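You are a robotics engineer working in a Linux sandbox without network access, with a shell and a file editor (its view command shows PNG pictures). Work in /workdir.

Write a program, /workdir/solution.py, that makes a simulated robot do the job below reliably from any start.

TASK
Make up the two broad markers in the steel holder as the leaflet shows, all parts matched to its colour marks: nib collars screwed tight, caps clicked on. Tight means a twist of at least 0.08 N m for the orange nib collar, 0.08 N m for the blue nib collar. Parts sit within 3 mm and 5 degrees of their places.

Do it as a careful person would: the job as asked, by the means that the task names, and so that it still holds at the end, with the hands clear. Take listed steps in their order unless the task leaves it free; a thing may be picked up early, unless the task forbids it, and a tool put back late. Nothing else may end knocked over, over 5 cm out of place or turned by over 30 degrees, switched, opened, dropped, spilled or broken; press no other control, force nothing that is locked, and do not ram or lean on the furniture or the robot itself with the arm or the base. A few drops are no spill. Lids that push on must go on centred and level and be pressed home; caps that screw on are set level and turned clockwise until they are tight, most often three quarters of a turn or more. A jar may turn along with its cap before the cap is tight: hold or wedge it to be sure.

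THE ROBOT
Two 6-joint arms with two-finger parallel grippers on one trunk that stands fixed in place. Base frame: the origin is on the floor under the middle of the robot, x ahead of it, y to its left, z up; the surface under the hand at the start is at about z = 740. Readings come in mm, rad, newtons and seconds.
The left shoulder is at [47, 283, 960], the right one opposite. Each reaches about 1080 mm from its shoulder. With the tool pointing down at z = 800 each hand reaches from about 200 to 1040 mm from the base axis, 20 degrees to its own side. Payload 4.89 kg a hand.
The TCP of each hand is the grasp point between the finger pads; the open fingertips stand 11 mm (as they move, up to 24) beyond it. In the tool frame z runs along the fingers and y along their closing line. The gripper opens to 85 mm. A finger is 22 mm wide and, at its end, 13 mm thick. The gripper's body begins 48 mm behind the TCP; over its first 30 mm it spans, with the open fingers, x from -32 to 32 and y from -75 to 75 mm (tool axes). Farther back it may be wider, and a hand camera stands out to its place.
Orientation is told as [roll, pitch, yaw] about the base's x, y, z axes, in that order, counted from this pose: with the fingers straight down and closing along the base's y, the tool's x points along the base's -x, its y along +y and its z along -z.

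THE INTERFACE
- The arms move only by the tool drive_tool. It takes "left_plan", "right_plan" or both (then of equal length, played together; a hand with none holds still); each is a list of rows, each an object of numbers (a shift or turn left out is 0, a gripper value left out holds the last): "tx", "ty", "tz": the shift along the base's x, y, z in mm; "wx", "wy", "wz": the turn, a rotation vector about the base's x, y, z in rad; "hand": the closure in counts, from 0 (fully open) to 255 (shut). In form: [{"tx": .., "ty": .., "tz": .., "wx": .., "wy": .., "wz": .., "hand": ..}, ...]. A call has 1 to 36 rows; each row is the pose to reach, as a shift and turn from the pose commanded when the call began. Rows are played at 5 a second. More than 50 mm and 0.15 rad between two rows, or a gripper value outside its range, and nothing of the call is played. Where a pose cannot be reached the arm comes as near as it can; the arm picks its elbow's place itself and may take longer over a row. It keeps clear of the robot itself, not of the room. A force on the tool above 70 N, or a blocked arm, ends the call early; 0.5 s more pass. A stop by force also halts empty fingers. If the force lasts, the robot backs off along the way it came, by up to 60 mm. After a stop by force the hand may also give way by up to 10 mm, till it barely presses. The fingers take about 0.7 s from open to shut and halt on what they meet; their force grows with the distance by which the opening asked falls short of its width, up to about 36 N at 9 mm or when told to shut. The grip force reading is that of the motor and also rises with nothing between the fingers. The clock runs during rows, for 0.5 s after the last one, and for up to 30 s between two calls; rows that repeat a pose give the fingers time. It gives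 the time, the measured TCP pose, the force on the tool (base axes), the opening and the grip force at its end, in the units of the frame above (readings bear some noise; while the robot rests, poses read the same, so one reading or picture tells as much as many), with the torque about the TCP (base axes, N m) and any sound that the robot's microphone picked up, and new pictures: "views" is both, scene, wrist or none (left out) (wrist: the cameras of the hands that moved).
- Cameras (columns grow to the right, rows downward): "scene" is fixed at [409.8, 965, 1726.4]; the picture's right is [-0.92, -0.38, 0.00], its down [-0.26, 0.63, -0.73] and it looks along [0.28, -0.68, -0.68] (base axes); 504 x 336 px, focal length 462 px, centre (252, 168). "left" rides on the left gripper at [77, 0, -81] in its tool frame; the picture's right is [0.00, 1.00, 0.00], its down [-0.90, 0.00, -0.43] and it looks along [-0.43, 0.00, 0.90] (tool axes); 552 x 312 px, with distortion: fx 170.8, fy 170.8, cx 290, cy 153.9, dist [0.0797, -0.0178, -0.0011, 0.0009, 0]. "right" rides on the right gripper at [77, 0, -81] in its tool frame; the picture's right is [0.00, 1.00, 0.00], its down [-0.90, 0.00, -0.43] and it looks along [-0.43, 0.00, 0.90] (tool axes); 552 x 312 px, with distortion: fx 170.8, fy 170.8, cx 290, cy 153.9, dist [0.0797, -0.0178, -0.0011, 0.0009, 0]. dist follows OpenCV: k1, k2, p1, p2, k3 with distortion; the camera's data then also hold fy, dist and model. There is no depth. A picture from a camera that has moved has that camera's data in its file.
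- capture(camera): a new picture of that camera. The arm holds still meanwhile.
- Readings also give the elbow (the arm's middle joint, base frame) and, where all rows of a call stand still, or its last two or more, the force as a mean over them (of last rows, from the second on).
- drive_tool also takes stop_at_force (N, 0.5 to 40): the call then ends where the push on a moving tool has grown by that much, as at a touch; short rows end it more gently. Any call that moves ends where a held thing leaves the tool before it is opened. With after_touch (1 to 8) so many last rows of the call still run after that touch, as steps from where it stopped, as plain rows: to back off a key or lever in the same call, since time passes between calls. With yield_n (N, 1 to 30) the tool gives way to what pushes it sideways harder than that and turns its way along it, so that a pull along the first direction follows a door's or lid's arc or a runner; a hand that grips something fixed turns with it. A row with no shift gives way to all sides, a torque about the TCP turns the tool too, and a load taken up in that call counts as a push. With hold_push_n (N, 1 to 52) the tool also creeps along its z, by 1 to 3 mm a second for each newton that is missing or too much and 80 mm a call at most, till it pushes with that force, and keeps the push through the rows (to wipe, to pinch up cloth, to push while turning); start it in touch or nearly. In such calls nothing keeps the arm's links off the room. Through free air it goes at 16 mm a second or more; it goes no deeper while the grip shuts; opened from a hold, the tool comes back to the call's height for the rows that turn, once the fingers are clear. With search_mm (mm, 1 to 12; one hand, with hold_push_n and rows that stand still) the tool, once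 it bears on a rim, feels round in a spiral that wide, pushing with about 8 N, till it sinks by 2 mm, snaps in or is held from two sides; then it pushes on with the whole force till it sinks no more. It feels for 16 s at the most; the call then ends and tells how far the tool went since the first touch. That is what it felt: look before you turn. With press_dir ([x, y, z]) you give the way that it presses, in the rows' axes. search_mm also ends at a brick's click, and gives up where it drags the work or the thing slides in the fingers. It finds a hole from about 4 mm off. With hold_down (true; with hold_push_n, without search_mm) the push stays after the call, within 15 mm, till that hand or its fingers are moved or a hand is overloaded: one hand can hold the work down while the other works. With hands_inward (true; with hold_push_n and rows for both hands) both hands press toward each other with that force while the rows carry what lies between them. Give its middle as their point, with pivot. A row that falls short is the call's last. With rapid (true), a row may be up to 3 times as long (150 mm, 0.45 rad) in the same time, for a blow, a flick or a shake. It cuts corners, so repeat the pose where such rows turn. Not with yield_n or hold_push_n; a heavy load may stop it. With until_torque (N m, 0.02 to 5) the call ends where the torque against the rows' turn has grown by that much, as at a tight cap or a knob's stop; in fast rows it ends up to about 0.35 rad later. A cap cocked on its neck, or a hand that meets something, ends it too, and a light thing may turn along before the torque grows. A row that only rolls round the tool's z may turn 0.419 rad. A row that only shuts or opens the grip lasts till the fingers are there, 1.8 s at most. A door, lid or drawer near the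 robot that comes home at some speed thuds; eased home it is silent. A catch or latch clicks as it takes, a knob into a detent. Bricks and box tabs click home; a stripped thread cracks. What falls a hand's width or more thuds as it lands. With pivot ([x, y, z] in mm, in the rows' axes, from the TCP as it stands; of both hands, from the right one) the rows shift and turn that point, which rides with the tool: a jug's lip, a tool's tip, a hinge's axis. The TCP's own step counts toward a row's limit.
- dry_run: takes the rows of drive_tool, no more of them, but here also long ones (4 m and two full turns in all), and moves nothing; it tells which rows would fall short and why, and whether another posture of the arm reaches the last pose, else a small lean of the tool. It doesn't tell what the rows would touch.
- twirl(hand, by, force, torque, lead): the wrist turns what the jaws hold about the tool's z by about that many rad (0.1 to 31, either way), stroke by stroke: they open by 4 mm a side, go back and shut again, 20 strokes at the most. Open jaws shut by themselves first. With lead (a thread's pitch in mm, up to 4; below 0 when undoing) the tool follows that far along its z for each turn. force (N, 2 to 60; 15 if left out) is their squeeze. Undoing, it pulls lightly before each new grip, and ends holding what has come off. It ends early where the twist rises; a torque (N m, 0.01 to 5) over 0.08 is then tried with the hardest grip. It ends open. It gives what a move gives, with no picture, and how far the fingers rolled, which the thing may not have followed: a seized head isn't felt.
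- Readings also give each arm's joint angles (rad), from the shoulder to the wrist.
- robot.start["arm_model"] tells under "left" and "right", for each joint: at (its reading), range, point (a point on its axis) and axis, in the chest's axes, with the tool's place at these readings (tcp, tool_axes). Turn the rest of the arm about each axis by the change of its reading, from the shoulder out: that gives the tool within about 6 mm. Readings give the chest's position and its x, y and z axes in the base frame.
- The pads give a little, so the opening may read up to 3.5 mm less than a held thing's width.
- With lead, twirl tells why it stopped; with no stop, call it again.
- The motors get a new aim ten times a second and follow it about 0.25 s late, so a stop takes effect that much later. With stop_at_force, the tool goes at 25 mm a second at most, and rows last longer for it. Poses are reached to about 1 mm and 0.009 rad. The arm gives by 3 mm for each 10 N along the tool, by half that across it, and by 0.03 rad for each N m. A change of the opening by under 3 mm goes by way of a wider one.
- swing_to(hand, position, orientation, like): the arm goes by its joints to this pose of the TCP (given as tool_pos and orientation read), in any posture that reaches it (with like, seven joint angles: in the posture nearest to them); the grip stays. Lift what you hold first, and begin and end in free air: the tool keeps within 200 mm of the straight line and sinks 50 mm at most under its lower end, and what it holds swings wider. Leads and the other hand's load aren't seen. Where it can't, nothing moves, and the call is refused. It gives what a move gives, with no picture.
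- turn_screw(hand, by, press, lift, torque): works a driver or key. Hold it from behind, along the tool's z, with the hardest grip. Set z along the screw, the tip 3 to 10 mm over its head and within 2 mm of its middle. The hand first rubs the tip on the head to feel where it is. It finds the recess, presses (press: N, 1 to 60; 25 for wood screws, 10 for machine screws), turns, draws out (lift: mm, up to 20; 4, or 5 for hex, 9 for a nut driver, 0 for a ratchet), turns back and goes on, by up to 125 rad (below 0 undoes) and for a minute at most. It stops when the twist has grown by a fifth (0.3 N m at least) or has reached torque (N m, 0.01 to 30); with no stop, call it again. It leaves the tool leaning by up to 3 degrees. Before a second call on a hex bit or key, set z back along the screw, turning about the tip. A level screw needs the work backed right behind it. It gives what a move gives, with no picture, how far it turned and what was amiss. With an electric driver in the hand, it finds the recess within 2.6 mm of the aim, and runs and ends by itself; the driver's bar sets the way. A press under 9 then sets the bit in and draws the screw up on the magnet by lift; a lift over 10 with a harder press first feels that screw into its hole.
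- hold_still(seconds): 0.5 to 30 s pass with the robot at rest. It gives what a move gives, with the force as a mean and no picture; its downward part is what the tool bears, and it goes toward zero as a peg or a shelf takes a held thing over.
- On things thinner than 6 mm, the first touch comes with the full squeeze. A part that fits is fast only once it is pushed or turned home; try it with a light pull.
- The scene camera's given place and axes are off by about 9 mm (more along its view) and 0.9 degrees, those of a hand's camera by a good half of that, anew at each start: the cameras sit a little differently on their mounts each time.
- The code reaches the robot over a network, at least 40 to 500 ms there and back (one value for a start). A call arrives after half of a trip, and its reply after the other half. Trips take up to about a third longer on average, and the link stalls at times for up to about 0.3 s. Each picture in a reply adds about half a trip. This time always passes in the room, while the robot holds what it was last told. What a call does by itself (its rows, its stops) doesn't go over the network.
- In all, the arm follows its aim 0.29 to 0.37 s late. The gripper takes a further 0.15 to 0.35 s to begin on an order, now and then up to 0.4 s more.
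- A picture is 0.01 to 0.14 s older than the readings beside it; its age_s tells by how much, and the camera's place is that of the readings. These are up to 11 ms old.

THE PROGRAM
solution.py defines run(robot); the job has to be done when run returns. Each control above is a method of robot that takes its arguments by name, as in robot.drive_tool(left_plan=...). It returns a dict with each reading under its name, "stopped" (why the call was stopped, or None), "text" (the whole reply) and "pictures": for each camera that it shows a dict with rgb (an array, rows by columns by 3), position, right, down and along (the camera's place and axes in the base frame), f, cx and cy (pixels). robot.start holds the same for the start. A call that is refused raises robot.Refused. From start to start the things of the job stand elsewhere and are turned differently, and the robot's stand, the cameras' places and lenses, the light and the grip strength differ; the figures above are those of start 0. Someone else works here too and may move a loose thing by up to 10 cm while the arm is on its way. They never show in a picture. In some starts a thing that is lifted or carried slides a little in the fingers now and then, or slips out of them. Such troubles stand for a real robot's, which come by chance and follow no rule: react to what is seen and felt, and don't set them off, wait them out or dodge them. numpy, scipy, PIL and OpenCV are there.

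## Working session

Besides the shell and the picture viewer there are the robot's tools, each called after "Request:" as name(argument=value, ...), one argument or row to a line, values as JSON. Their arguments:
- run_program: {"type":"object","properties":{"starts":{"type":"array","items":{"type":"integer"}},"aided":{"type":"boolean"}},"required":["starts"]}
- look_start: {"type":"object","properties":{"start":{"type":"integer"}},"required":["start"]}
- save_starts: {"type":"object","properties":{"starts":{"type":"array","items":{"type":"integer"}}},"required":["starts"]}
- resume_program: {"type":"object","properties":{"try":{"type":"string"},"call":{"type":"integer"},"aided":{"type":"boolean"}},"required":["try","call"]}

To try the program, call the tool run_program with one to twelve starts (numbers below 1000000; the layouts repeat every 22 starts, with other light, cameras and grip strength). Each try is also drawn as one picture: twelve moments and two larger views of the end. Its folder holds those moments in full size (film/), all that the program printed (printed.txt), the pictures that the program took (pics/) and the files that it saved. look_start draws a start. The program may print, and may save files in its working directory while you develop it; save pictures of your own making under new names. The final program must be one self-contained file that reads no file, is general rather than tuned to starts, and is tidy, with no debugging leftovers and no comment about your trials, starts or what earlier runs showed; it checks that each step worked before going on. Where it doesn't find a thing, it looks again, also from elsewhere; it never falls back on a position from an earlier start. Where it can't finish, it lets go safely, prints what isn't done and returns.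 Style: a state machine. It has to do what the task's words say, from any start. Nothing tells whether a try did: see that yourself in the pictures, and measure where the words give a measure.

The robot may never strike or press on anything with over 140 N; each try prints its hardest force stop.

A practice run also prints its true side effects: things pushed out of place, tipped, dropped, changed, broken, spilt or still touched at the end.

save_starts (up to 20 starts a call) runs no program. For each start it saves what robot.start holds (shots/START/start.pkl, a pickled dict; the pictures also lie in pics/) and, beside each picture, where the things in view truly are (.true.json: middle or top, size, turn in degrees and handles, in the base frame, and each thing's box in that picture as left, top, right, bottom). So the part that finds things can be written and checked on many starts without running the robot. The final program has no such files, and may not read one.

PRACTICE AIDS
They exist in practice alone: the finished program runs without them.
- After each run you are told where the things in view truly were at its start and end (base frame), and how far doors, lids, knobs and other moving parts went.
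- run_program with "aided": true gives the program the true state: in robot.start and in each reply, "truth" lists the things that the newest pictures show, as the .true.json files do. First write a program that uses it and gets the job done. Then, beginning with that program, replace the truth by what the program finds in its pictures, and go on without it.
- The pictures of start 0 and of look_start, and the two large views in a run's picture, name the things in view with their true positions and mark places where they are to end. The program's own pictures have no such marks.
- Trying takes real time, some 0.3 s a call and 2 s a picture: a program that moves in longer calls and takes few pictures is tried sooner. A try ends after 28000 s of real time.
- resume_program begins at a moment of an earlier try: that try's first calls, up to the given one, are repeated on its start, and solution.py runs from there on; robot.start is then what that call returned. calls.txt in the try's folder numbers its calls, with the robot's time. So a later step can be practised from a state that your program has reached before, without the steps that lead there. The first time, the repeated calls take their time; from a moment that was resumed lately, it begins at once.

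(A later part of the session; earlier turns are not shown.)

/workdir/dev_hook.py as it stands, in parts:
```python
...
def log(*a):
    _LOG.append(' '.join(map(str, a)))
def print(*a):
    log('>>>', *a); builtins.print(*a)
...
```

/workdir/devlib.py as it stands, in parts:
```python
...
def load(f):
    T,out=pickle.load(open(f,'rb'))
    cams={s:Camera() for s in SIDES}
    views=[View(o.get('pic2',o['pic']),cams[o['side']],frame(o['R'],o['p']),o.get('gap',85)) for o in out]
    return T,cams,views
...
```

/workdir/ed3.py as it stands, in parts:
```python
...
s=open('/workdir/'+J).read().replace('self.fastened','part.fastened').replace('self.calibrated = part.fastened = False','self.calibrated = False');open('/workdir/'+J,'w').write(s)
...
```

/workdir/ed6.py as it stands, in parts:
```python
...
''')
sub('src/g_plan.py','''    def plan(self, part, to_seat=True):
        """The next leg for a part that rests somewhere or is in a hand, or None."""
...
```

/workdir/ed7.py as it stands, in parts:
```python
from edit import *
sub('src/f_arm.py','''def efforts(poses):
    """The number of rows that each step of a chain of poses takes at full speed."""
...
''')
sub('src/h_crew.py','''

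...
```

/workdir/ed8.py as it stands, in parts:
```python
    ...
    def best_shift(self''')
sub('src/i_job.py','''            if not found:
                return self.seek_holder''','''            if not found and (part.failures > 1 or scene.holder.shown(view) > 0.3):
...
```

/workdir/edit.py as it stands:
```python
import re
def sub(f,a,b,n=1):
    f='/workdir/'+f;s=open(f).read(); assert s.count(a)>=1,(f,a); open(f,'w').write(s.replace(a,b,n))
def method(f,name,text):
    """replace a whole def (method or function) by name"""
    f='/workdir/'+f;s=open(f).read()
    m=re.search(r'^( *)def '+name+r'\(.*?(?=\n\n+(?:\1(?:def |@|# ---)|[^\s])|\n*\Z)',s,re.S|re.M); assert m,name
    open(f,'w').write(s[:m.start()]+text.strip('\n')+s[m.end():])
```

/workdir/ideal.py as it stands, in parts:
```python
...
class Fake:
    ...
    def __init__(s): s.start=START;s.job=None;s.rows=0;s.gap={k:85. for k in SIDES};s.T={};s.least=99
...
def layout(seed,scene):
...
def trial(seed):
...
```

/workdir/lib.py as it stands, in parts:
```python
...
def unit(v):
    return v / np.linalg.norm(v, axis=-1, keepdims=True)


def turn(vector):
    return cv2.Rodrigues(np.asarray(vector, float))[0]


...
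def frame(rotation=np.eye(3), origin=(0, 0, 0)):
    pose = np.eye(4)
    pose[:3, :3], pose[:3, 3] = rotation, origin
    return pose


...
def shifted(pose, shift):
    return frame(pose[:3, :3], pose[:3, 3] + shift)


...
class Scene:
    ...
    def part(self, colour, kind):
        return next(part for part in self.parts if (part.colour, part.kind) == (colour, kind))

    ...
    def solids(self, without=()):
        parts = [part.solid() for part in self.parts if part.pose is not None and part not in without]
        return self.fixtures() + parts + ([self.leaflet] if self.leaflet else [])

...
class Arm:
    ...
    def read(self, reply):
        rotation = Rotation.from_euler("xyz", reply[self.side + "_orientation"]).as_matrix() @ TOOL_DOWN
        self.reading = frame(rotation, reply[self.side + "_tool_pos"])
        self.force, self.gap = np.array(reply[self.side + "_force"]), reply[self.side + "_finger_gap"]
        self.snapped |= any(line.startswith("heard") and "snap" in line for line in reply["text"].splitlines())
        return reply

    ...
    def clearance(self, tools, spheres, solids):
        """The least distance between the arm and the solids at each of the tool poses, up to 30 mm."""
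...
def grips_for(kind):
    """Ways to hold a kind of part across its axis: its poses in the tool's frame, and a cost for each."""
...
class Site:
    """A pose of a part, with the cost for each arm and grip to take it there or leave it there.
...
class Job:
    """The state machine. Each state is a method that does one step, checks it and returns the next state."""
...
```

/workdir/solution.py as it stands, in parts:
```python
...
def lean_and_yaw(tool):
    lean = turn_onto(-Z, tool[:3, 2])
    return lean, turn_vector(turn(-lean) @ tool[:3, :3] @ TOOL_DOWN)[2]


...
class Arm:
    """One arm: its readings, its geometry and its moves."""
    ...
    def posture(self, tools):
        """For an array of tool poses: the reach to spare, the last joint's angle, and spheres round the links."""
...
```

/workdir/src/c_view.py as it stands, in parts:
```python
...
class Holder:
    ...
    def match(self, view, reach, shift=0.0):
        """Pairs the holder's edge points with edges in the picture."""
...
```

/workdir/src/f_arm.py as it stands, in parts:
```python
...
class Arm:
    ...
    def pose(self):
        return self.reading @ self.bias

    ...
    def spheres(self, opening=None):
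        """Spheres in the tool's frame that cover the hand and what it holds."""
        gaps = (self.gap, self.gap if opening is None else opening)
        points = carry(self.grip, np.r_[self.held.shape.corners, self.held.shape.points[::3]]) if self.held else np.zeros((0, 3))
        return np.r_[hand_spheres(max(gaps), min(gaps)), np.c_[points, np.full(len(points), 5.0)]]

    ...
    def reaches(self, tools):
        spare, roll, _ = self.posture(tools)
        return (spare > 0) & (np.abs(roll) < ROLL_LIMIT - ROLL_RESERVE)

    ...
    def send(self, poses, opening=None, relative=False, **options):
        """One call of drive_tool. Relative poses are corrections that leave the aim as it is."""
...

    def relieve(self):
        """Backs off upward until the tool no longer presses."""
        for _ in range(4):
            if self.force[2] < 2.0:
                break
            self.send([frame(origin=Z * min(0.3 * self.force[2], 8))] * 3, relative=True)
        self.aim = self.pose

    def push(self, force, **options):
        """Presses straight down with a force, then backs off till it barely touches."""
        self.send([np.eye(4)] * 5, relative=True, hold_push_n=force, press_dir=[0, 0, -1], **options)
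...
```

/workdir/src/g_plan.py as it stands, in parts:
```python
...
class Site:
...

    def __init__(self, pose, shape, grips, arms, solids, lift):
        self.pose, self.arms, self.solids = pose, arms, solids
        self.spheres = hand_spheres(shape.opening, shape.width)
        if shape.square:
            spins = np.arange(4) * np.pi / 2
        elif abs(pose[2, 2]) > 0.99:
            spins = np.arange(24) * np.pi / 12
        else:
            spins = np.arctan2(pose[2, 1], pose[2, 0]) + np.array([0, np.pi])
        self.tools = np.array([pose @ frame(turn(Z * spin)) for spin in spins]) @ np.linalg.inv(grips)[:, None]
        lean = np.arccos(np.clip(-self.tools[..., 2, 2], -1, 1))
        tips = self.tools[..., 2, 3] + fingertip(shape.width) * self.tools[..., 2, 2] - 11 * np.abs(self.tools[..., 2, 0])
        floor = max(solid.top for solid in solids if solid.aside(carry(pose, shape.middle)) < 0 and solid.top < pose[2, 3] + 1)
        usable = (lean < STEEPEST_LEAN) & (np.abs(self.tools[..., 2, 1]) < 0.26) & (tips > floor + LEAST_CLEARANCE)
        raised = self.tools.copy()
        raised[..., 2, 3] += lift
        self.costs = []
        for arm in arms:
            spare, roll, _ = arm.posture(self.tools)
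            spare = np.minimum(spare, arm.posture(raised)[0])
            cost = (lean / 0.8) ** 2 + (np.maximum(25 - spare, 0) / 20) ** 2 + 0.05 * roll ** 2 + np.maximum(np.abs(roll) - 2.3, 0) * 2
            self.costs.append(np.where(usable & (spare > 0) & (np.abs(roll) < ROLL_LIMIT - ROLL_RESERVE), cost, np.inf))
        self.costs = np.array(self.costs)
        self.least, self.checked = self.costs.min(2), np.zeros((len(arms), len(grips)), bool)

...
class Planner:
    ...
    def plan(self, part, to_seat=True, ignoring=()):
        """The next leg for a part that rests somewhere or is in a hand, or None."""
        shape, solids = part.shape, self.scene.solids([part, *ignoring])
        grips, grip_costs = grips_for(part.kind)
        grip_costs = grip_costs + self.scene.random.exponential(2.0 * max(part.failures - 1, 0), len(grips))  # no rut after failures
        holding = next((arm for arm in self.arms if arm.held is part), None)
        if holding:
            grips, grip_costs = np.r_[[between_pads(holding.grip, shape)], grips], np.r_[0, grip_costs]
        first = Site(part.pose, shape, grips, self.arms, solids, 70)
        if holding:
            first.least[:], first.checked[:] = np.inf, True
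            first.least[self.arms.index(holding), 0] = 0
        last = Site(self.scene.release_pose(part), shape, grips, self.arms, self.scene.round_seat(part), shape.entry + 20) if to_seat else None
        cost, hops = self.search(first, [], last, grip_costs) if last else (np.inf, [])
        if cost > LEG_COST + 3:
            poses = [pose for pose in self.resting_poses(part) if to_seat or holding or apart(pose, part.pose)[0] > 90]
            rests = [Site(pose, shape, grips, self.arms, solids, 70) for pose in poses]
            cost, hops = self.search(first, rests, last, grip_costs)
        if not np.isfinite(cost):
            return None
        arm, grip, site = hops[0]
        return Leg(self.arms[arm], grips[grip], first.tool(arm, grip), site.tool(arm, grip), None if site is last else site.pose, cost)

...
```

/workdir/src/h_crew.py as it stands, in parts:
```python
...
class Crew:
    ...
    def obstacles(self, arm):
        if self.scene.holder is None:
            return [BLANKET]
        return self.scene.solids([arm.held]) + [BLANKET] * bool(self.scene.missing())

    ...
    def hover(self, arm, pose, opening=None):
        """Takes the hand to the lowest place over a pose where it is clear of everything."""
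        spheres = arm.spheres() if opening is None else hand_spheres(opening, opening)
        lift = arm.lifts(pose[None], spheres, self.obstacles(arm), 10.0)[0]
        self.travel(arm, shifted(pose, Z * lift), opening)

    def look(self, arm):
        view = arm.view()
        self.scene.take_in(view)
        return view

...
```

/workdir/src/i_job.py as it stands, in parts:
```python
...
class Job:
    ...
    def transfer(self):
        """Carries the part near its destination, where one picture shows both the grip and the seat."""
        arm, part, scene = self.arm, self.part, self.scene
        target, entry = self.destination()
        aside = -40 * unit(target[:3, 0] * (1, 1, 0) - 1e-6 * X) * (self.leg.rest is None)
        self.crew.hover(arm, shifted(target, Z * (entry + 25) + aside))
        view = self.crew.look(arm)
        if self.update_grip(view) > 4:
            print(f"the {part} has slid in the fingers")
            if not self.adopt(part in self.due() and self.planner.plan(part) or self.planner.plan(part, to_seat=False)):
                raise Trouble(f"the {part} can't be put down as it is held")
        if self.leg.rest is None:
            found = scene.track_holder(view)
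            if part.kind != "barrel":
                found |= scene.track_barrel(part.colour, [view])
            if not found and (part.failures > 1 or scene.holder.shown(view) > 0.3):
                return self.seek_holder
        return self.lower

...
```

```bash
cd /workdir && cat > stats.py <<'EOF'
import glob,sys,re,collections
C=collections.Counter()
for pat in sys.argv[1:]:
  for f in sorted(glob.glob(f'/workdir/runs/{pat}*/log.txt')):
    st=None;L=open(f).read().split('\n')
    for k,l in enumerate(L):
        m=re.match(r'\[\d+s cpu \d+\] (\w+) ?(\w*) ?(\w*)',l)
        if m:
            st=m.groups();n=0
            if st[0] in('LOWER','PRESS','SCREW'): C[st[0],st[2]]+=1
        if st and st[0]=='LOWER' and 'search' in l: C['search',st[2]]+=1;print(f.split('/')[-2],st[1][0],st[2],re.sub(r'.*\} ','',L[k-1])[:58],'->',re.sub(r'.*\} ','',l)[:110].replace('the left','').replace('the right',''))
        if st and st[0]=='LOWER' and 'stop_a' in l and st[2]=='cartridge':
            n+=1
            if n>2: C['poke']+=1
print(sorted(C.items()))
EOF
python3 stats.py 016 017 018 019
```

```text
016_start3 b cap [736.7 -76.7 929.4] f [0.3 0.4 0.6] gap 30.0 stopped in ro -> [735.3 -76.8 927.9] f [-0.7  1.1  6.9] gap 30.0  went: [-1.3, -0.3, -0.8] 
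016_start3 b cap [735.3 -76.5 928.1] f [0.4 0.8 1.8] gap 30.0 stopped in ro -> [734.2 -76.3 927.4] f [-1.6  0.9  6.6] gap 30.0  went: [-1.1, -0.1, -0.3] 
016_start3 b cap [737.  -77.2 930.3] f [-1.1 -0.1  1. ] gap 30.0 stopped in -> [737.  -76.4 929.1] f [-1.2  0.8  6.9] gap 30.0  went: [0.1, 0.7, -0.8] 
016_start3 b cap     #270 drive r 3  [736.7 -76.8 929.6] f [-0.3  0.   0.6] -> [737.1 -79.6 929.7] f [-0.7  1.   7.6] gap 30.0  went: [0.3, -3.0, 0.4] 
016_start4 o collar [759.3 115.5 871.7] f [1.  0.4 0.9] gap 29.5 stopped in ro -> [761.6 114.3 866.8] f [-1.5 -1.5  8.8] gap 29.5  went: [2.2, -1.4, -4.6] 
016_start6 b barrel [725.6 -66.1 862.4] f [ 0.5 -0.3  0.7] gap 31.8 stopped in -> [724.7 -64.1 835. ] f [-0.3 -0.2  0.9] gap 31.8  went: [-1.2, 1.9, -27.1] | stopped in row 5 (right h
016_start7 o collar [776.6 -35.7 875.5] f [-0.3 -0.3  0.4] gap 29.6 stopped in -> [775.9 -34.3 869.4] f [-1.2 -1.2  7.3] gap 29.6  went: [-0.6, 1.1, -5.9] 
016_start7 b collar [ 761.7 -115.   871.5] f [0.  1.3 1.3] gap 29.5 stopped in -> [ 762.7 -114.9  865.8] f [0.2 0.6 8.8] gap 29.5  went: [1.1, 0.1, -5.5] 
016_start8 o barrel [726.4 114.6 861.4] f [ 0.1  0.8 -0.5] gap 32.0 stopped in -> [725.6 114.4 835.5] f [ 0.2 -0.1  8.2] gap 32.0  went: [-0.9, -0.4, 0.0] 
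016_start8 o collar [708.9 113.7 872.1] f [-0.1  0.1  1.1] gap 29.3 stopped in -> [710.  111.7 867.1] f [-0.2 -2.2  6.7] gap 29.3  went: [1.0, -1.9, -4.6] 
016_start9 b barrel [725.  -76.7 840.4] f [ 3.8  1.4 -1.1] gap 31.9 stopped in -> [720.8 -80.6 833.6] f [9.  1.9 4.5] gap 31.9  went: [-4.2, -3.8, -0.4] 
017_start10 b collar [726.7 -65.  876.1] f [0.5 0.3 0.2] gap 30.3 stopped in ro -> [729.1 -67.4 871.5] f [-3.7  7.   8.4] gap 29.4  went: [2.3, -2.3, -4.5] 
017_start11 o barrel [724.6  64.9 863.6] f [ 0.4 -0.4 -1.5] gap 32.0 stopped in -> [720.9  63.3 837.6] f [-0.7  4.9  6.9] gap 32.0  went: [-3.7, -1.5, -0.1] 
017_start13 o barrel [762.2  64.2 857.1] f [ 0.4  0.5 -0.4] gap 32.1 stopped in -> [760.   66.2 831. ] f [-1.5  1.9  8.4] gap 32.1  went: [-2.0, 1.8, -0.3] 
017_start14 o collar [725.4  15.3 876.7] f [0.2 0.  0.9] gap 29.7 stopped in ro -> [727.4  13.9 871.3] f [1.  3.8 6.5] gap 29.7  went: [2.0, -0.5, -5.2] 
017_start9 b barrel [725.8 -79.1 860.9] f [ 0.2  0.1 -0.3] gap 31.7 stopped in -> [725.9 -81.4 834.4] f [-0.4 -1.3  0.7] gap 31.7  went: [-0.3, -2.5, -0.1] | stopped in row 5 (right h
017_start9 o collar     #174 drive l 3  [709.7  13.3 872. ] f [ 0.3 -0.4  0.7] -> [713.4  18.4 867.6] f [-2.3 -4.9  7.2] gap 29.4  went: [4.2, 5.0, -4.2] 
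018_start16 o collar [726.8  63.6 875.3] f [-1.1 -0.4 -0.4] gap 29.6 stopped in -> [728.7  63.7 869.6] f [-0.4  0.3  7.5] gap 29.1  went: [1.9, -0.7, -1.0] 
018_start17 b collar [777.6  84.6 876.3] f [-0.5  0.1  0.7] gap 29.8 stopped in -> [778.4  84.3 870.5] f [-2.4  1.3  8.2] gap 29.8  went: [0.7, 0.0, -5.5] 
018_start19 b collar [ 725.  -114.6  876.4] f [ 0.  -0.5  0.9] gap 29.8 stopped -> [ 732.1 -110.5  871.9] f [-5.2 -7.8 10.3] gap 29.8  went: [6.7, 4.1, -4.5] 
018_start21 b barrel [726.8 -58.3 863.4] f [0.4 0.1 0.1] gap 31.8 stopped in ro -> [726.6 -58.2 837.4] f [-0.6  0.6  0.5] gap 31.8  went: [-0.7, 0.1, -26.2] | stopped in row 5 (left han
018_start21 o collar [727.3  14.8 874.2] f [ 1.1 -0.1  1.8] gap 29.7 stopped in -> [725.1  16.  869.8] f [ 0.5 -0.1  8.3] gap 29.7  went: [-2.1, 1.1, -4.6] 
018_start21 b collar [726.5 -66.8 875.9] f [-0.3  0.   0.7] gap 29.9 stopped in -> [725.8 -61.1 871.5] f [-2.4 -5.5  9.3] gap 29.9  went: [-0.7, 5.2, -4.4] 
018_start22 o barrel [711.7 114.7 860.1] f [0.4 0.2 1.4] gap 32.1 stopped in ro -> [709.5 114.5 833.5] f [0.2 0.5 1.1] gap 32.1  went: [-1.7, -0.3, -26.4] | stopped in row 5 (right han
018_start24 b collar [734.9 -65.2 878.7] f [-0.6 -0.6  0.2] gap 30.1 stopped in -> [734.4 -65.5 872.6] f [-0.4 -0.7  8.3] gap 29.6  went: [0.1, -0.1, -1.1] 
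018_start25 o barrel [725.9  15.1 861.6] f [ 0.3 -0.9 -1.1] gap 32.0 stopped in -> [725.9  11.7 836.1] f [-0.4 -0.6 -0.4] gap 32.0  went: [-0.1, -3.5, 0.3] | stopped in row 5 (right ha
019_start24 b collar [734.3 -65.8 877.8] f [0.3 0.3 0.4] gap 30.0 stopped in ro -> [735.9 -69.5 871.9] f [1.4 7.6 6.7] gap 30.0  went: [0.9, -4.0, -0.9] 
019_start25 b collar [725.7 -65.1 876.1] f [-0.1 -0.2  0.6] gap 29.8 stopped in -> [721.6 -67.1 871.6] f [3.7 5.8 6.5] gap 29.8  went: [-4.4, -2.2, -4.4] 
019_start26 o collar [759.1 113.9 873. ] f [0.4 0.1 1.2] gap 29.5 stopped in ro -> [765.3 112.9 867.8] f [-8.6  5.   7. ] gap 29.5  went: [6.3, -1.3, -4.8] 
019_start27 b collar [724.8  84.3 875.9] f [-0.9  0.   0.8] gap 29.4 stopped in -> [721.9  87.3 871.1] f [ 5.1 -4.6  9.5] gap 29.4  went: [-3.7, 2.9, -4.7] 
019_start28 b collar [721.2 -67.  876.4] f [-0.3  0.5  1.8] gap 29.7 stopped in -> [723.2 -64.9 870.9] f [-1.5  0.8  7.9] gap 29.2  went: [2.7, 1.5, -0.7] 
019_start29 o collar [776.5 -35.7 874.5] f [0.5 0.7 1.1] gap 29.6 stopped in ro -> [775.5 -33.9 869.5] f [-1.7 -2.8  7.5] gap 29.6  went: [-1.2, 1.8, -5.1] 
019_start29 b collar [ 761.9 -116.1  871.5] f [ 0.4 -0.3 -0.2] gap 29.4 stopped -> [ 760.8 -116.   864.3] f [3.1 0.6 8.2] gap 29.4  went: [-0.7, -0.3, -2.8] 
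019_start30 b barrel [713.4  35.2 858. ] f [-0.1  0.6  0. ] gap 31.8 stopped in -> [710.8  35.7 832.2] f [-1.   3.8  8. ] gap 31.8  went: [-2.3, 0.6, -0.3] 
019_start31 o collar [710.   14.  871.5] f [ 0.  -0.2  0.8] gap 29.6 stopped in -> [715.6  15.1 866.9] f [-5.1 -5.4  8.8] gap 29.6  went: [5.0, 0.9, -4.5] 
019_start32 o collar [723.2  14.7 879.5] f [-0.3  0.5  0.8] gap 29.9 stopped in -> [722.8  12.5 873.2] f [0.7 2.9 6. ] gap 29.9  went: [-0.7, -2.4, -5.9] 
019_start33 b barrel [725.3 -14.8 866.1] f [1.  0.2 0.5] gap 32.2 stopped in ro -> [721.4 -14.3 839.9] f [ 8.8 -6.7  7.6] gap 32.2  went: [-4.2, 0.7, 0.1] 
019_start33 b collar [722.8 -13.9 875. ] f [-0.3 -0.4  0.7] gap 29.9 stopped in -> [721.2 -13.7 870.3] f [-1.7 -0.9  6.8] gap 29.9  went: [-1.5, 0.0, -4.8] 
[(('LOWER', 'barrel'), 78), (('LOWER', 'cap'), 69), (('LOWER', 'cartridge'), 78), (('LOWER', 'collar'), 70), (('SCREW', 'collar'), 68), (('search', 'barrel'), 11), (('search', 'cap'), 4), (('search', 'collar'), 23)]
```

```bash
cd /workdir && ls runs/019_start33/film | tail -5; python3 -c "
import cv2
a=cv2.imread('runs/019_start33/film.png');print(a.shape);cv2.imwrite('tmp/a.png',a[600:])"; cat runs/019_start33/calls.txt | tail -3; cat shots/0/pics/000_scene.true.json | python3 -c "
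import json,sys;d=json.load(sys.stdin);print({k:(v if k!='things' else len(v)) for k,v in d.items()})"
```

```text
07_283s.png
08_366s.png
09_498s.png
10_653s.png
11_794s.png
(1000, 1280, 3)
270 788.7 s drive_tool
271 789.6 s drive_tool
272 794.1 s drive_tool
{'time_s': 0.0, 'things': 9}
```

View /workdir/tmp/a.png

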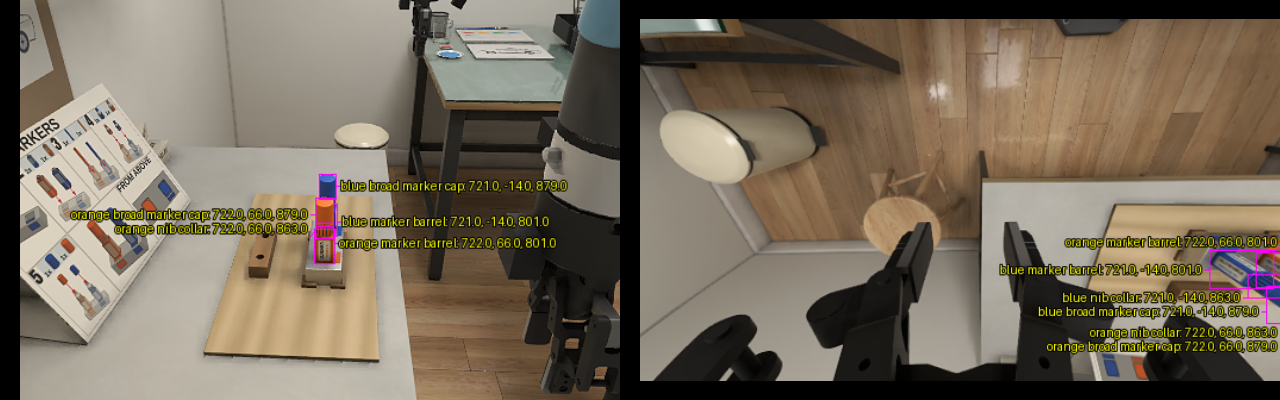

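```bash
cd /workdir && cat tmp/id1.txt tmp/id2.txt | wc -l; cat tmp/id1.txt tmp/id2.txt | grep "FAIL\|\[\|ROOM" | cut -c1-420 | grep -v "^14 \|^17 \|^66 \|^75 "; pkill -f ideal.py; cat > t23.py <<'EOF'
import sys;sys.argv.append('-v')
from ideal import *
import solution
old=Arm.routes
def routes(arm,goal,solids,spheres,margin=16.):
    out=list(old(arm,goal,solids,spheres,margin))
    if not out and arm.held:
        print('NO ROUTE from',arm.aim[:3,3],[np.degrees(x) for x in lean_and_yaw(arm.aim)],arm.posture(arm.aim)[:2],'to',goal[:3,3],[np.degrees(x) for x in lean_and_yaw(goal)],arm.posture(goal)[:2]);raise SystemExit
    return iter(out)
Arm.routes=routes
trial(int(sys.argv[1]))
EOF
for s in 14 17 66; do python3 t23.py $s | tail -2 | sed 's/np.float64//g'; done
```

```text
61
26 ok 37s rows 1350 obar:0 bbar:4 ocar:1 bcar:1 ocol:2 bcol:2 ocap:0 ocap:0r bcap:1 ocap:1 ['transfer: the right arm finds no free way']
31 ok 39s rows 1340 obar:0 obar:0r bbar:0 obar:1 obar:0r obar:1 ocar:1 bcar:1 ocol:2 bcol:2 ocap:0 bcap:3 ['transfer: the right arm finds no free way']
33 ok 40s rows 1537 obar:0 bbar:3 ocar:1 bcar:1 ocol:5 bcol:2 ocap:0 ocap:0r bcap:0 ocap:1 ocap:1r ocap:1 ['transfer: the right arm finds no free way']
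79 ok 35s rows 1279 obar:3 bbar:0 ocar:1 bcar:1 ocol:2 ocol:1r bcol:5 ocol:2 ocap:0 bcap:0 ['transfer: the right arm finds no free way']
82 ok 36s rows 1242 obar:0 bbar:1 ocar:1 bcar:1 ocol:2 ocol:1r bcol:2 ocol:2 ocap:0 bcap:0 ['transfer: the right arm finds no free way']
orange collar [ 844.6 -175.1  767. ] [0. 0. 1.] right cost 1.8 take[lean 0 az 0 yaw 15 z 770] leave[lean 0 az 0 yaw 0 z 866] SEAT
NO ROUTE from [ 844.6 -175.1  769.7] [array([ 0., -0.,  0.]), (14.515860840425313)] (array(100.1), (-0.11468811236012055)) to [766.  165.1 910.7] [array([ 0.,  0., -0.]), (0.0)] (array(-16.8), (0.5451655149545247))
orange barrel [ 869.1 -185.1  785. ] [0. 0. 1.] right cost 0.3 take[lean 0 az 0 yaw 38 z 818] leave[lean 0 az 0 yaw 0 z 834] SEAT
NO ROUTE from [ 869.1 -185.1  817.6] [array([ 0., -0.,  0.]), (38.07454836407711)] (array(74.4), (-0.5418433477614331)) to [766.  165.1 886.6] [array([ 0.,  0., -0.]), (0.0)] (array(-11.5), (0.5451655149545246))
blue barrel [705.4 -31.4 793. ] [0. 0. 1.] right cost 0.3 take[lean 0 az 0 yaw 5 z 828] leave[lean 0 az 0 yaw 90 z 836] SEAT
NO ROUTE from [705.4 -31.4 827.6] [array([-0.,  0.,  0.]), (4.982851675799916)] (array(162.2), (0.276055414355876)) to [776.  124.9 940.2] [array([-0.,  0.,  0.]), (89.99999999999999)] (array(-7.5), (-1.069856942309667))
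```

```bash
cd /workdir && cat > t24.py <<'EOF'
import sys
from ideal import *
import collections
rb=Fake();job=Job(rb);s=job.scene;layout(int(sys.argv[1]),s)
p=s.part(*sys.argv[2:4]);print(s.holder.place,s.leaflet.centre,s.leaflet.yaw,p.middle,p.axis,[(str(q),q.middle) for q in s.parts])
grips,gc=grips_for(p.kind);solids=s.solids([q for q in s.parts])
site=Site(p.pose,p.shape,grips,job.crew.arms,solids,70)
out=[]
for a,arm in enumerate(job.crew.arms):
    for g,k in zip(*np.nonzero(np.isfinite(site.costs[a]))):
        T=site.tools[g,k];cl=[arm.clearance(T[None],site.spheres,[x])[0] for x in solids]
        sp,roll,_=arm.posture(T)
        out.append((round(float(min(cl)),1),arm.side,int(np.argmin(cl)),round(float(sp)),round(float(roll),2),float(np.degrees(np.linalg.norm(lean_and_yaw(T)[0])).round()),T[:3,3].round(),float(gc[g].round(1))))
out.sort(key=lambda o:-o[0]);seen=collections.Counter();print(len(out))
for o in out:
    key=(o[1],abs(o[4])>2,o[5]);seen[key]+=1
    if seen[key]<2 and o[0]>-25: print(o)
EOF
python3 t24.py 75 orange collar
```

```text
[726. -25. 784.   0.] [1135.1   40.5  740. ] -0.22649805752162272 [653.1 -48.3 763.1] [ 0.1 -0.9 -0.4] [('orange barrel', array([ 916. , -336.9,  785. ])), ('blue barrel', array([905.4, 289.7, 785. ])), ('orange cartridge', array([841. , -57. , 797.5])), ('blue cartridge', array([841. ,   7. , 797.5])), ('orange collar', array([653.1, -48.3, 763.1])), ('blue collar', array([949.6, -26.7, 767. ])), ('orange cap', array([ 685.2, -316.3,  758.5])), ('blue cap', array([854.6, 247.9, 758.5]))]
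1020
(8.1, 'left', 3, 210, 1.09, 9.0, array([651., -19., 790.]), 2.4)
(8.1, 'left', 3, 164, 1.01, 6.0, array([651., -23., 793.]), 4.1)
(8.1, 'left', 3, 164, -2.14, 6.0, array([651., -23., 793.]), 4.1)
(8.1, 'left', 3, 210, -2.06, 9.0, array([651., -19., 790.]), 2.4)
(8.1, 'right', 3, 187, 1.96, 9.0, array([651., -19., 790.]), 2.4)
(8.1, 'right', 3, 222, 1.87, 6.0, array([651., -23., 793.]), 4.1)
(7.9, 'left', 3, 115, 0.9, 21.0, array([652., -28., 792.]), 3.8)
(7.9, 'left', 3, 115, -2.24, 21.0, array([652., -28., 792.]), 3.8)
(7.9, 'right', 3, 253, 1.78, 21.0, array([652., -28., 792.]), 3.8)
(7.5, 'left', 3, 278, 1.17, 39.0, array([651., -17., 790.]), 4.1)
(7.5, 'left', 3, 246, 1.13, 24.0, array([651., -21., 791.]), 3.1)
(7.5, 'left', 3, 246, -2.01, 24.0, array([651., -21., 791.]), 3.1)
(7.5, 'right', 3, 112, 2.21, 39.0, array([651., -17., 790.]), 4.1)
(7.5, 'right', 3, 152, 2.07, 24.0, array([651., -21., 791.]), 3.1)
(7.5, 'right', 3, 152, -1.08, 24.0, array([651., -21., 791.]), 3.1)
(7.5, 'right', 3, 112, -0.93, 39.0, array([651., -17., 790.]), 4.1)
(7.4, 'left', 3, 63, 0.77, 36.0, array([652., -35., 792.]), 4.4)
(7.4, 'left', 3, 63, -2.37, 36.0, array([652., -35., 792.]), 4.4)
(7.4, 'right', 3, 277, 1.7, 36.0, array([652., -35., 792.]), 4.4)
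(2.3, 'left', 3, 11, 0.6, 51.0, array([653., -41., 790.]), 4.5)
(2.3, 'left', 3, 11, -2.54, 51.0, array([653., -41., 790.]), 4.5)
(2.3, 'right', 3, 291, 1.6, 51.0, array([653., -41., 790.]), 4.5)
(-3.5, 'left', 3, 295, -1.97, 54.0, array([651., -12., 785.]), 3.2)
(-3.5, 'right', 3, 69, -0.74, 54.0, array([651., -12., 785.]), 3.2)
(-7.5, 'right', 1, 69, 2.41, 54.0, array([651., -12., 785.]), 3.2)
(-8.1, 'right', 3, 295, 1.47, 66.0, array([653., -48., 785.]), 4.4)
(-8.8, 'left', 3, 287, -2.01, 54.0, array([652., -26., 778.]), 0.0)
(-11.8, 'left', 3, 290, -2.06, 69.0, array([650.,  -9., 778.]), 3.2)
(-11.8, 'right', 3, 22, -0.47, 69.0, array([650.,  -9., 778.]), 3.2)
```

```bash
cd /workdir && cat > ed9.py <<'EOF'
from edit import *
method('src/f_arm.py','relieve','''
    def relieve(self):
        """Gives way upward and sideways until the tool no longer presses on anything."""
        for _ in range(4):
            force = np.r_[self.force[:2], max(self.force[2], 0)]
            if np.linalg.norm(force) < 2.5:
                break
            self.send([frame(origin=np.clip(force * (0.15, 0.15, 0.3), -3, 8))] * 3, relative=True)
        self.aim = self.pose
''')
sub('src/g_plan.py','def __init__(self, pose, shape, grips, arms, solids, lift):','def __init__(self, pose, shape, grips, arms, solids, lift, rolls=(0,)):')
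sub('src/g_plan.py','spins = np.arctan2(pose[2, 1], pose[2, 0]) + np.array([0, np.pi])','spins = np.arctan2(pose[2, 1], pose[2, 0]) + np.r_[rolls, np.add(rolls, np.pi)]')
sub('src/g_plan.py','''- 11 * np.abs(self.tools[..., 2, 0])
''','''- 11 * np.abs(self.tools[..., 2, 0])
        slant = np.abs(self.tools[..., 2, 1])
''')
sub('src/g_plan.py','(np.abs(self.tools[..., 2, 1]) < 0.26)','(slant < 0.26 + max(rolls))')
sub('src/g_plan.py','cost = (lean / 0.8) ** 2 + ','cost = (lean / 0.8) ** 2 + 8 * slant + ')
sub('src/g_plan.py','first = Site(part.pose, shape, grips, self.arms, solids, 70)','first = Site(part.pose, shape, grips, self.arms, solids, 70, rolls=(0, 0.2, -0.2, 0.4, -0.4))')
sub('src/g_plan.py','shape.entry + 20)','shape.entry + 30)')
sub('src/i_job.py','''        aside = -40 * unit(target[:3, 0] * (1, 1, 0) - 1e-6 * X) * (self.leg.rest is None)
        self.crew.hover(arm, shifted(target, Z * (entry + 25) + aside))
''','''        above = shifted(target, Z * (entry + 25))
        self.crew.hover(arm, self.crew.vantage(arm, above) if self.leg.rest is None else above)
''')
sub('src/h_crew.py','''    def look(self''','''    def vantage(self, arm, pose):
        """A place beside a pose, low and within reach, where the held part leaves the view of what is under it free."""
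        away = -40 * unit(pose[:3, 0] * (1, 1, 0) - 1e-6 * X)
        places = np.array([shifted(pose, turn(Z * angle) @ away) for angle in (0, 0.7, -0.7, 1.4, -1.4)] + [pose])
        lifts = arm.lifts(places, arm.spheres(), self.obstacles(arm), 16.0)
        places[:, 2, 3] += lifts
        return shifted(places[np.argmin(lifts + (0, 12, 12, 24, 24, 36) + 1000 * ~arm.reaches(places))], 0)

    def look(self''')
sub('src/h_crew.py','return shifted(places[np.argmin(lifts + (0, 12, 12, 24, 24, 36) + 1000 * ~arm.reaches(places))], 0)','return places[np.argmin(lifts + (0, 12, 12, 24, 24, 36) + 1000 * ~arm.reaches(places))]')
EOF
python3 ed9.py && ./build.sh && (python3 ideal.py 75 76; python3 ideal.py 66 67) > tmp/a.txt & (cd /workdir; sleep 8; for s in 14 17 33; do python3 ideal.py $s $((s+1)); done); wait; cat /workdir/tmp/a.txt
```

```text
14 ok 36s rows 1241 obar:0 bbar:0 ocar:1 bcar:1 ocol:2 bcol:4 ocap:0 bcap:1 
17 ok 39s rows 1150 obar:0 bbar:3 ocar:1 bcar:1 ocol:2 bcol:2 ocap:1 bcap:0 
33 ok 38s rows 1394 obar:0 bbar:3 ocar:1 bcar:1 ocol:5 bcol:2 ocap:1 bcap:0 
75 ok 45s rows 1408 obar:0 bbar:0 ocar:1 bcar:1 ocol:10 bcol:3 ocap:0 bcap:1 
66 ok 37s rows 1299 obar:8 bbar:0 ocar:1 bcar:1 ocol:2 bcol:5 ocap:3 bcap:1 
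```

```bash
cd /workdir && grep -oh "heard: [a-z ,]*" runs/01[6-9]*/log.txt | sort | uniq -c; for f in runs/01[89]*/log.txt; do echo -n "$(grep -c 'heard: snap' $f)/$(grep -c 'rose to the torque' $f)/$(grep -c ' twirl ' $f) "; done; echo; grep -h " twirl " runs/019_start3[0-3]*/log.txt | cut -c1-330; (nohup python3 ideal.py 116 160 > tmp/id1.txt 2>&1 &) ; (nohup python3 ideal.py 160 204 > tmp/id2.txt 2>&1 &)
```

```text
     63 heard: snap 
      3 heard: thud 
2/2/2 2/2/2 2/2/2 2/2/2 1/2/2 2/2/2 2/2/2 2/2/2 0/2/2 1/2/2 2/2/2 2/2/2 2/2/2 2/2/2 2/2/2 2/2/2 2/2/2 2/2/2 2/2/2 2/2/2 2/2/2 2/2/2 
    #154 twirl l 0 {'by': 15.359366761512382, 'force': 20, 'torque': 0.18, 'lead': 3.0} [724.2 116.2 868.2] f [ 0.3 -0.2 -0.7] gap 45.1 fingers rolled: 12.497 | strokes: 7 | stopped: the twist at the wrist rose to the torque asked for 
    #182 twirl l 0 {'by': 15.258455958530009, 'force': 20, 'torque': 0.18, 'lead': 3.0} [724.5  35.8 867.2] f [ 0.5 -0.2  0.1] gap 43.7 fingers rolled: 12.497 | strokes: 7 | stopped: the twist at the wrist rose to the torque asked for 
    #183 twirl l 0 {'by': 13.977945925571815, 'force': 20, 'torque': 0.18, 'lead': 3.0} [725.8  14.4 865.8] f [-0.8  0.4  0.1] gap 43.7 fingers rolled: 12.497 | strokes: 7 | stopped: the twist at the wrist rose to the torque asked for 
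    #215 twirl r 0 {'by': 14.482437840862213, 'force': 20, 'torque': 0.18, 'lead': 3.0} [725.9 -66.1 866.4] f [ 0.1 -0.9  0.1] gap 44.6 fingers rolled: 12.497 | strokes: 7 | stopped: the twist at the wrist rose to the torque asked for 
    #155 twirl l 0 {'by': 15.870518042575425, 'force': 20, 'torque': 0.18, 'lead': 3.0} [725.4  14.8 867.1] f [ 0.4  0.5 -0.8] gap 44.9 fingers rolled: 12.514 | strokes: 7 | stopped: the twist at the wrist rose to the torque asked for 
    #189 twirl r 0 {'by': 13.888507616409385, 'force': 20, 'torque': 0.18, 'lead': 3.0} [725.8 -65.4 867.3] f [-0.5  0.2 -0.3] gap 45.0 fingers rolled: 12.584 | strokes: 7 | stopped: the twist at the wrist rose to the torque asked for 
    #163 twirl l 0 {'by': 13.570516925632397, 'force': 20, 'torque': 0.18, 'lead': 3.0} [722.7  66.1 865. ] f [-0.7 -0.1  0.6] gap 43.9 fingers rolled: 12.514 | strokes: 7 | stopped: the twist at the wrist rose to the torque asked for 
    #204 twirl r 0 {'by': 14.055043049829598, 'force': 20, 'torque': 0.18, 'lead': 3.0} [720.6 -13.7 866.1] f [-0.6 -0.6 -0.3] gap 45.5 fingers rolled: 12.531 | strokes: 7 | stopped: the twist at the wrist rose to the torque asked for 
```

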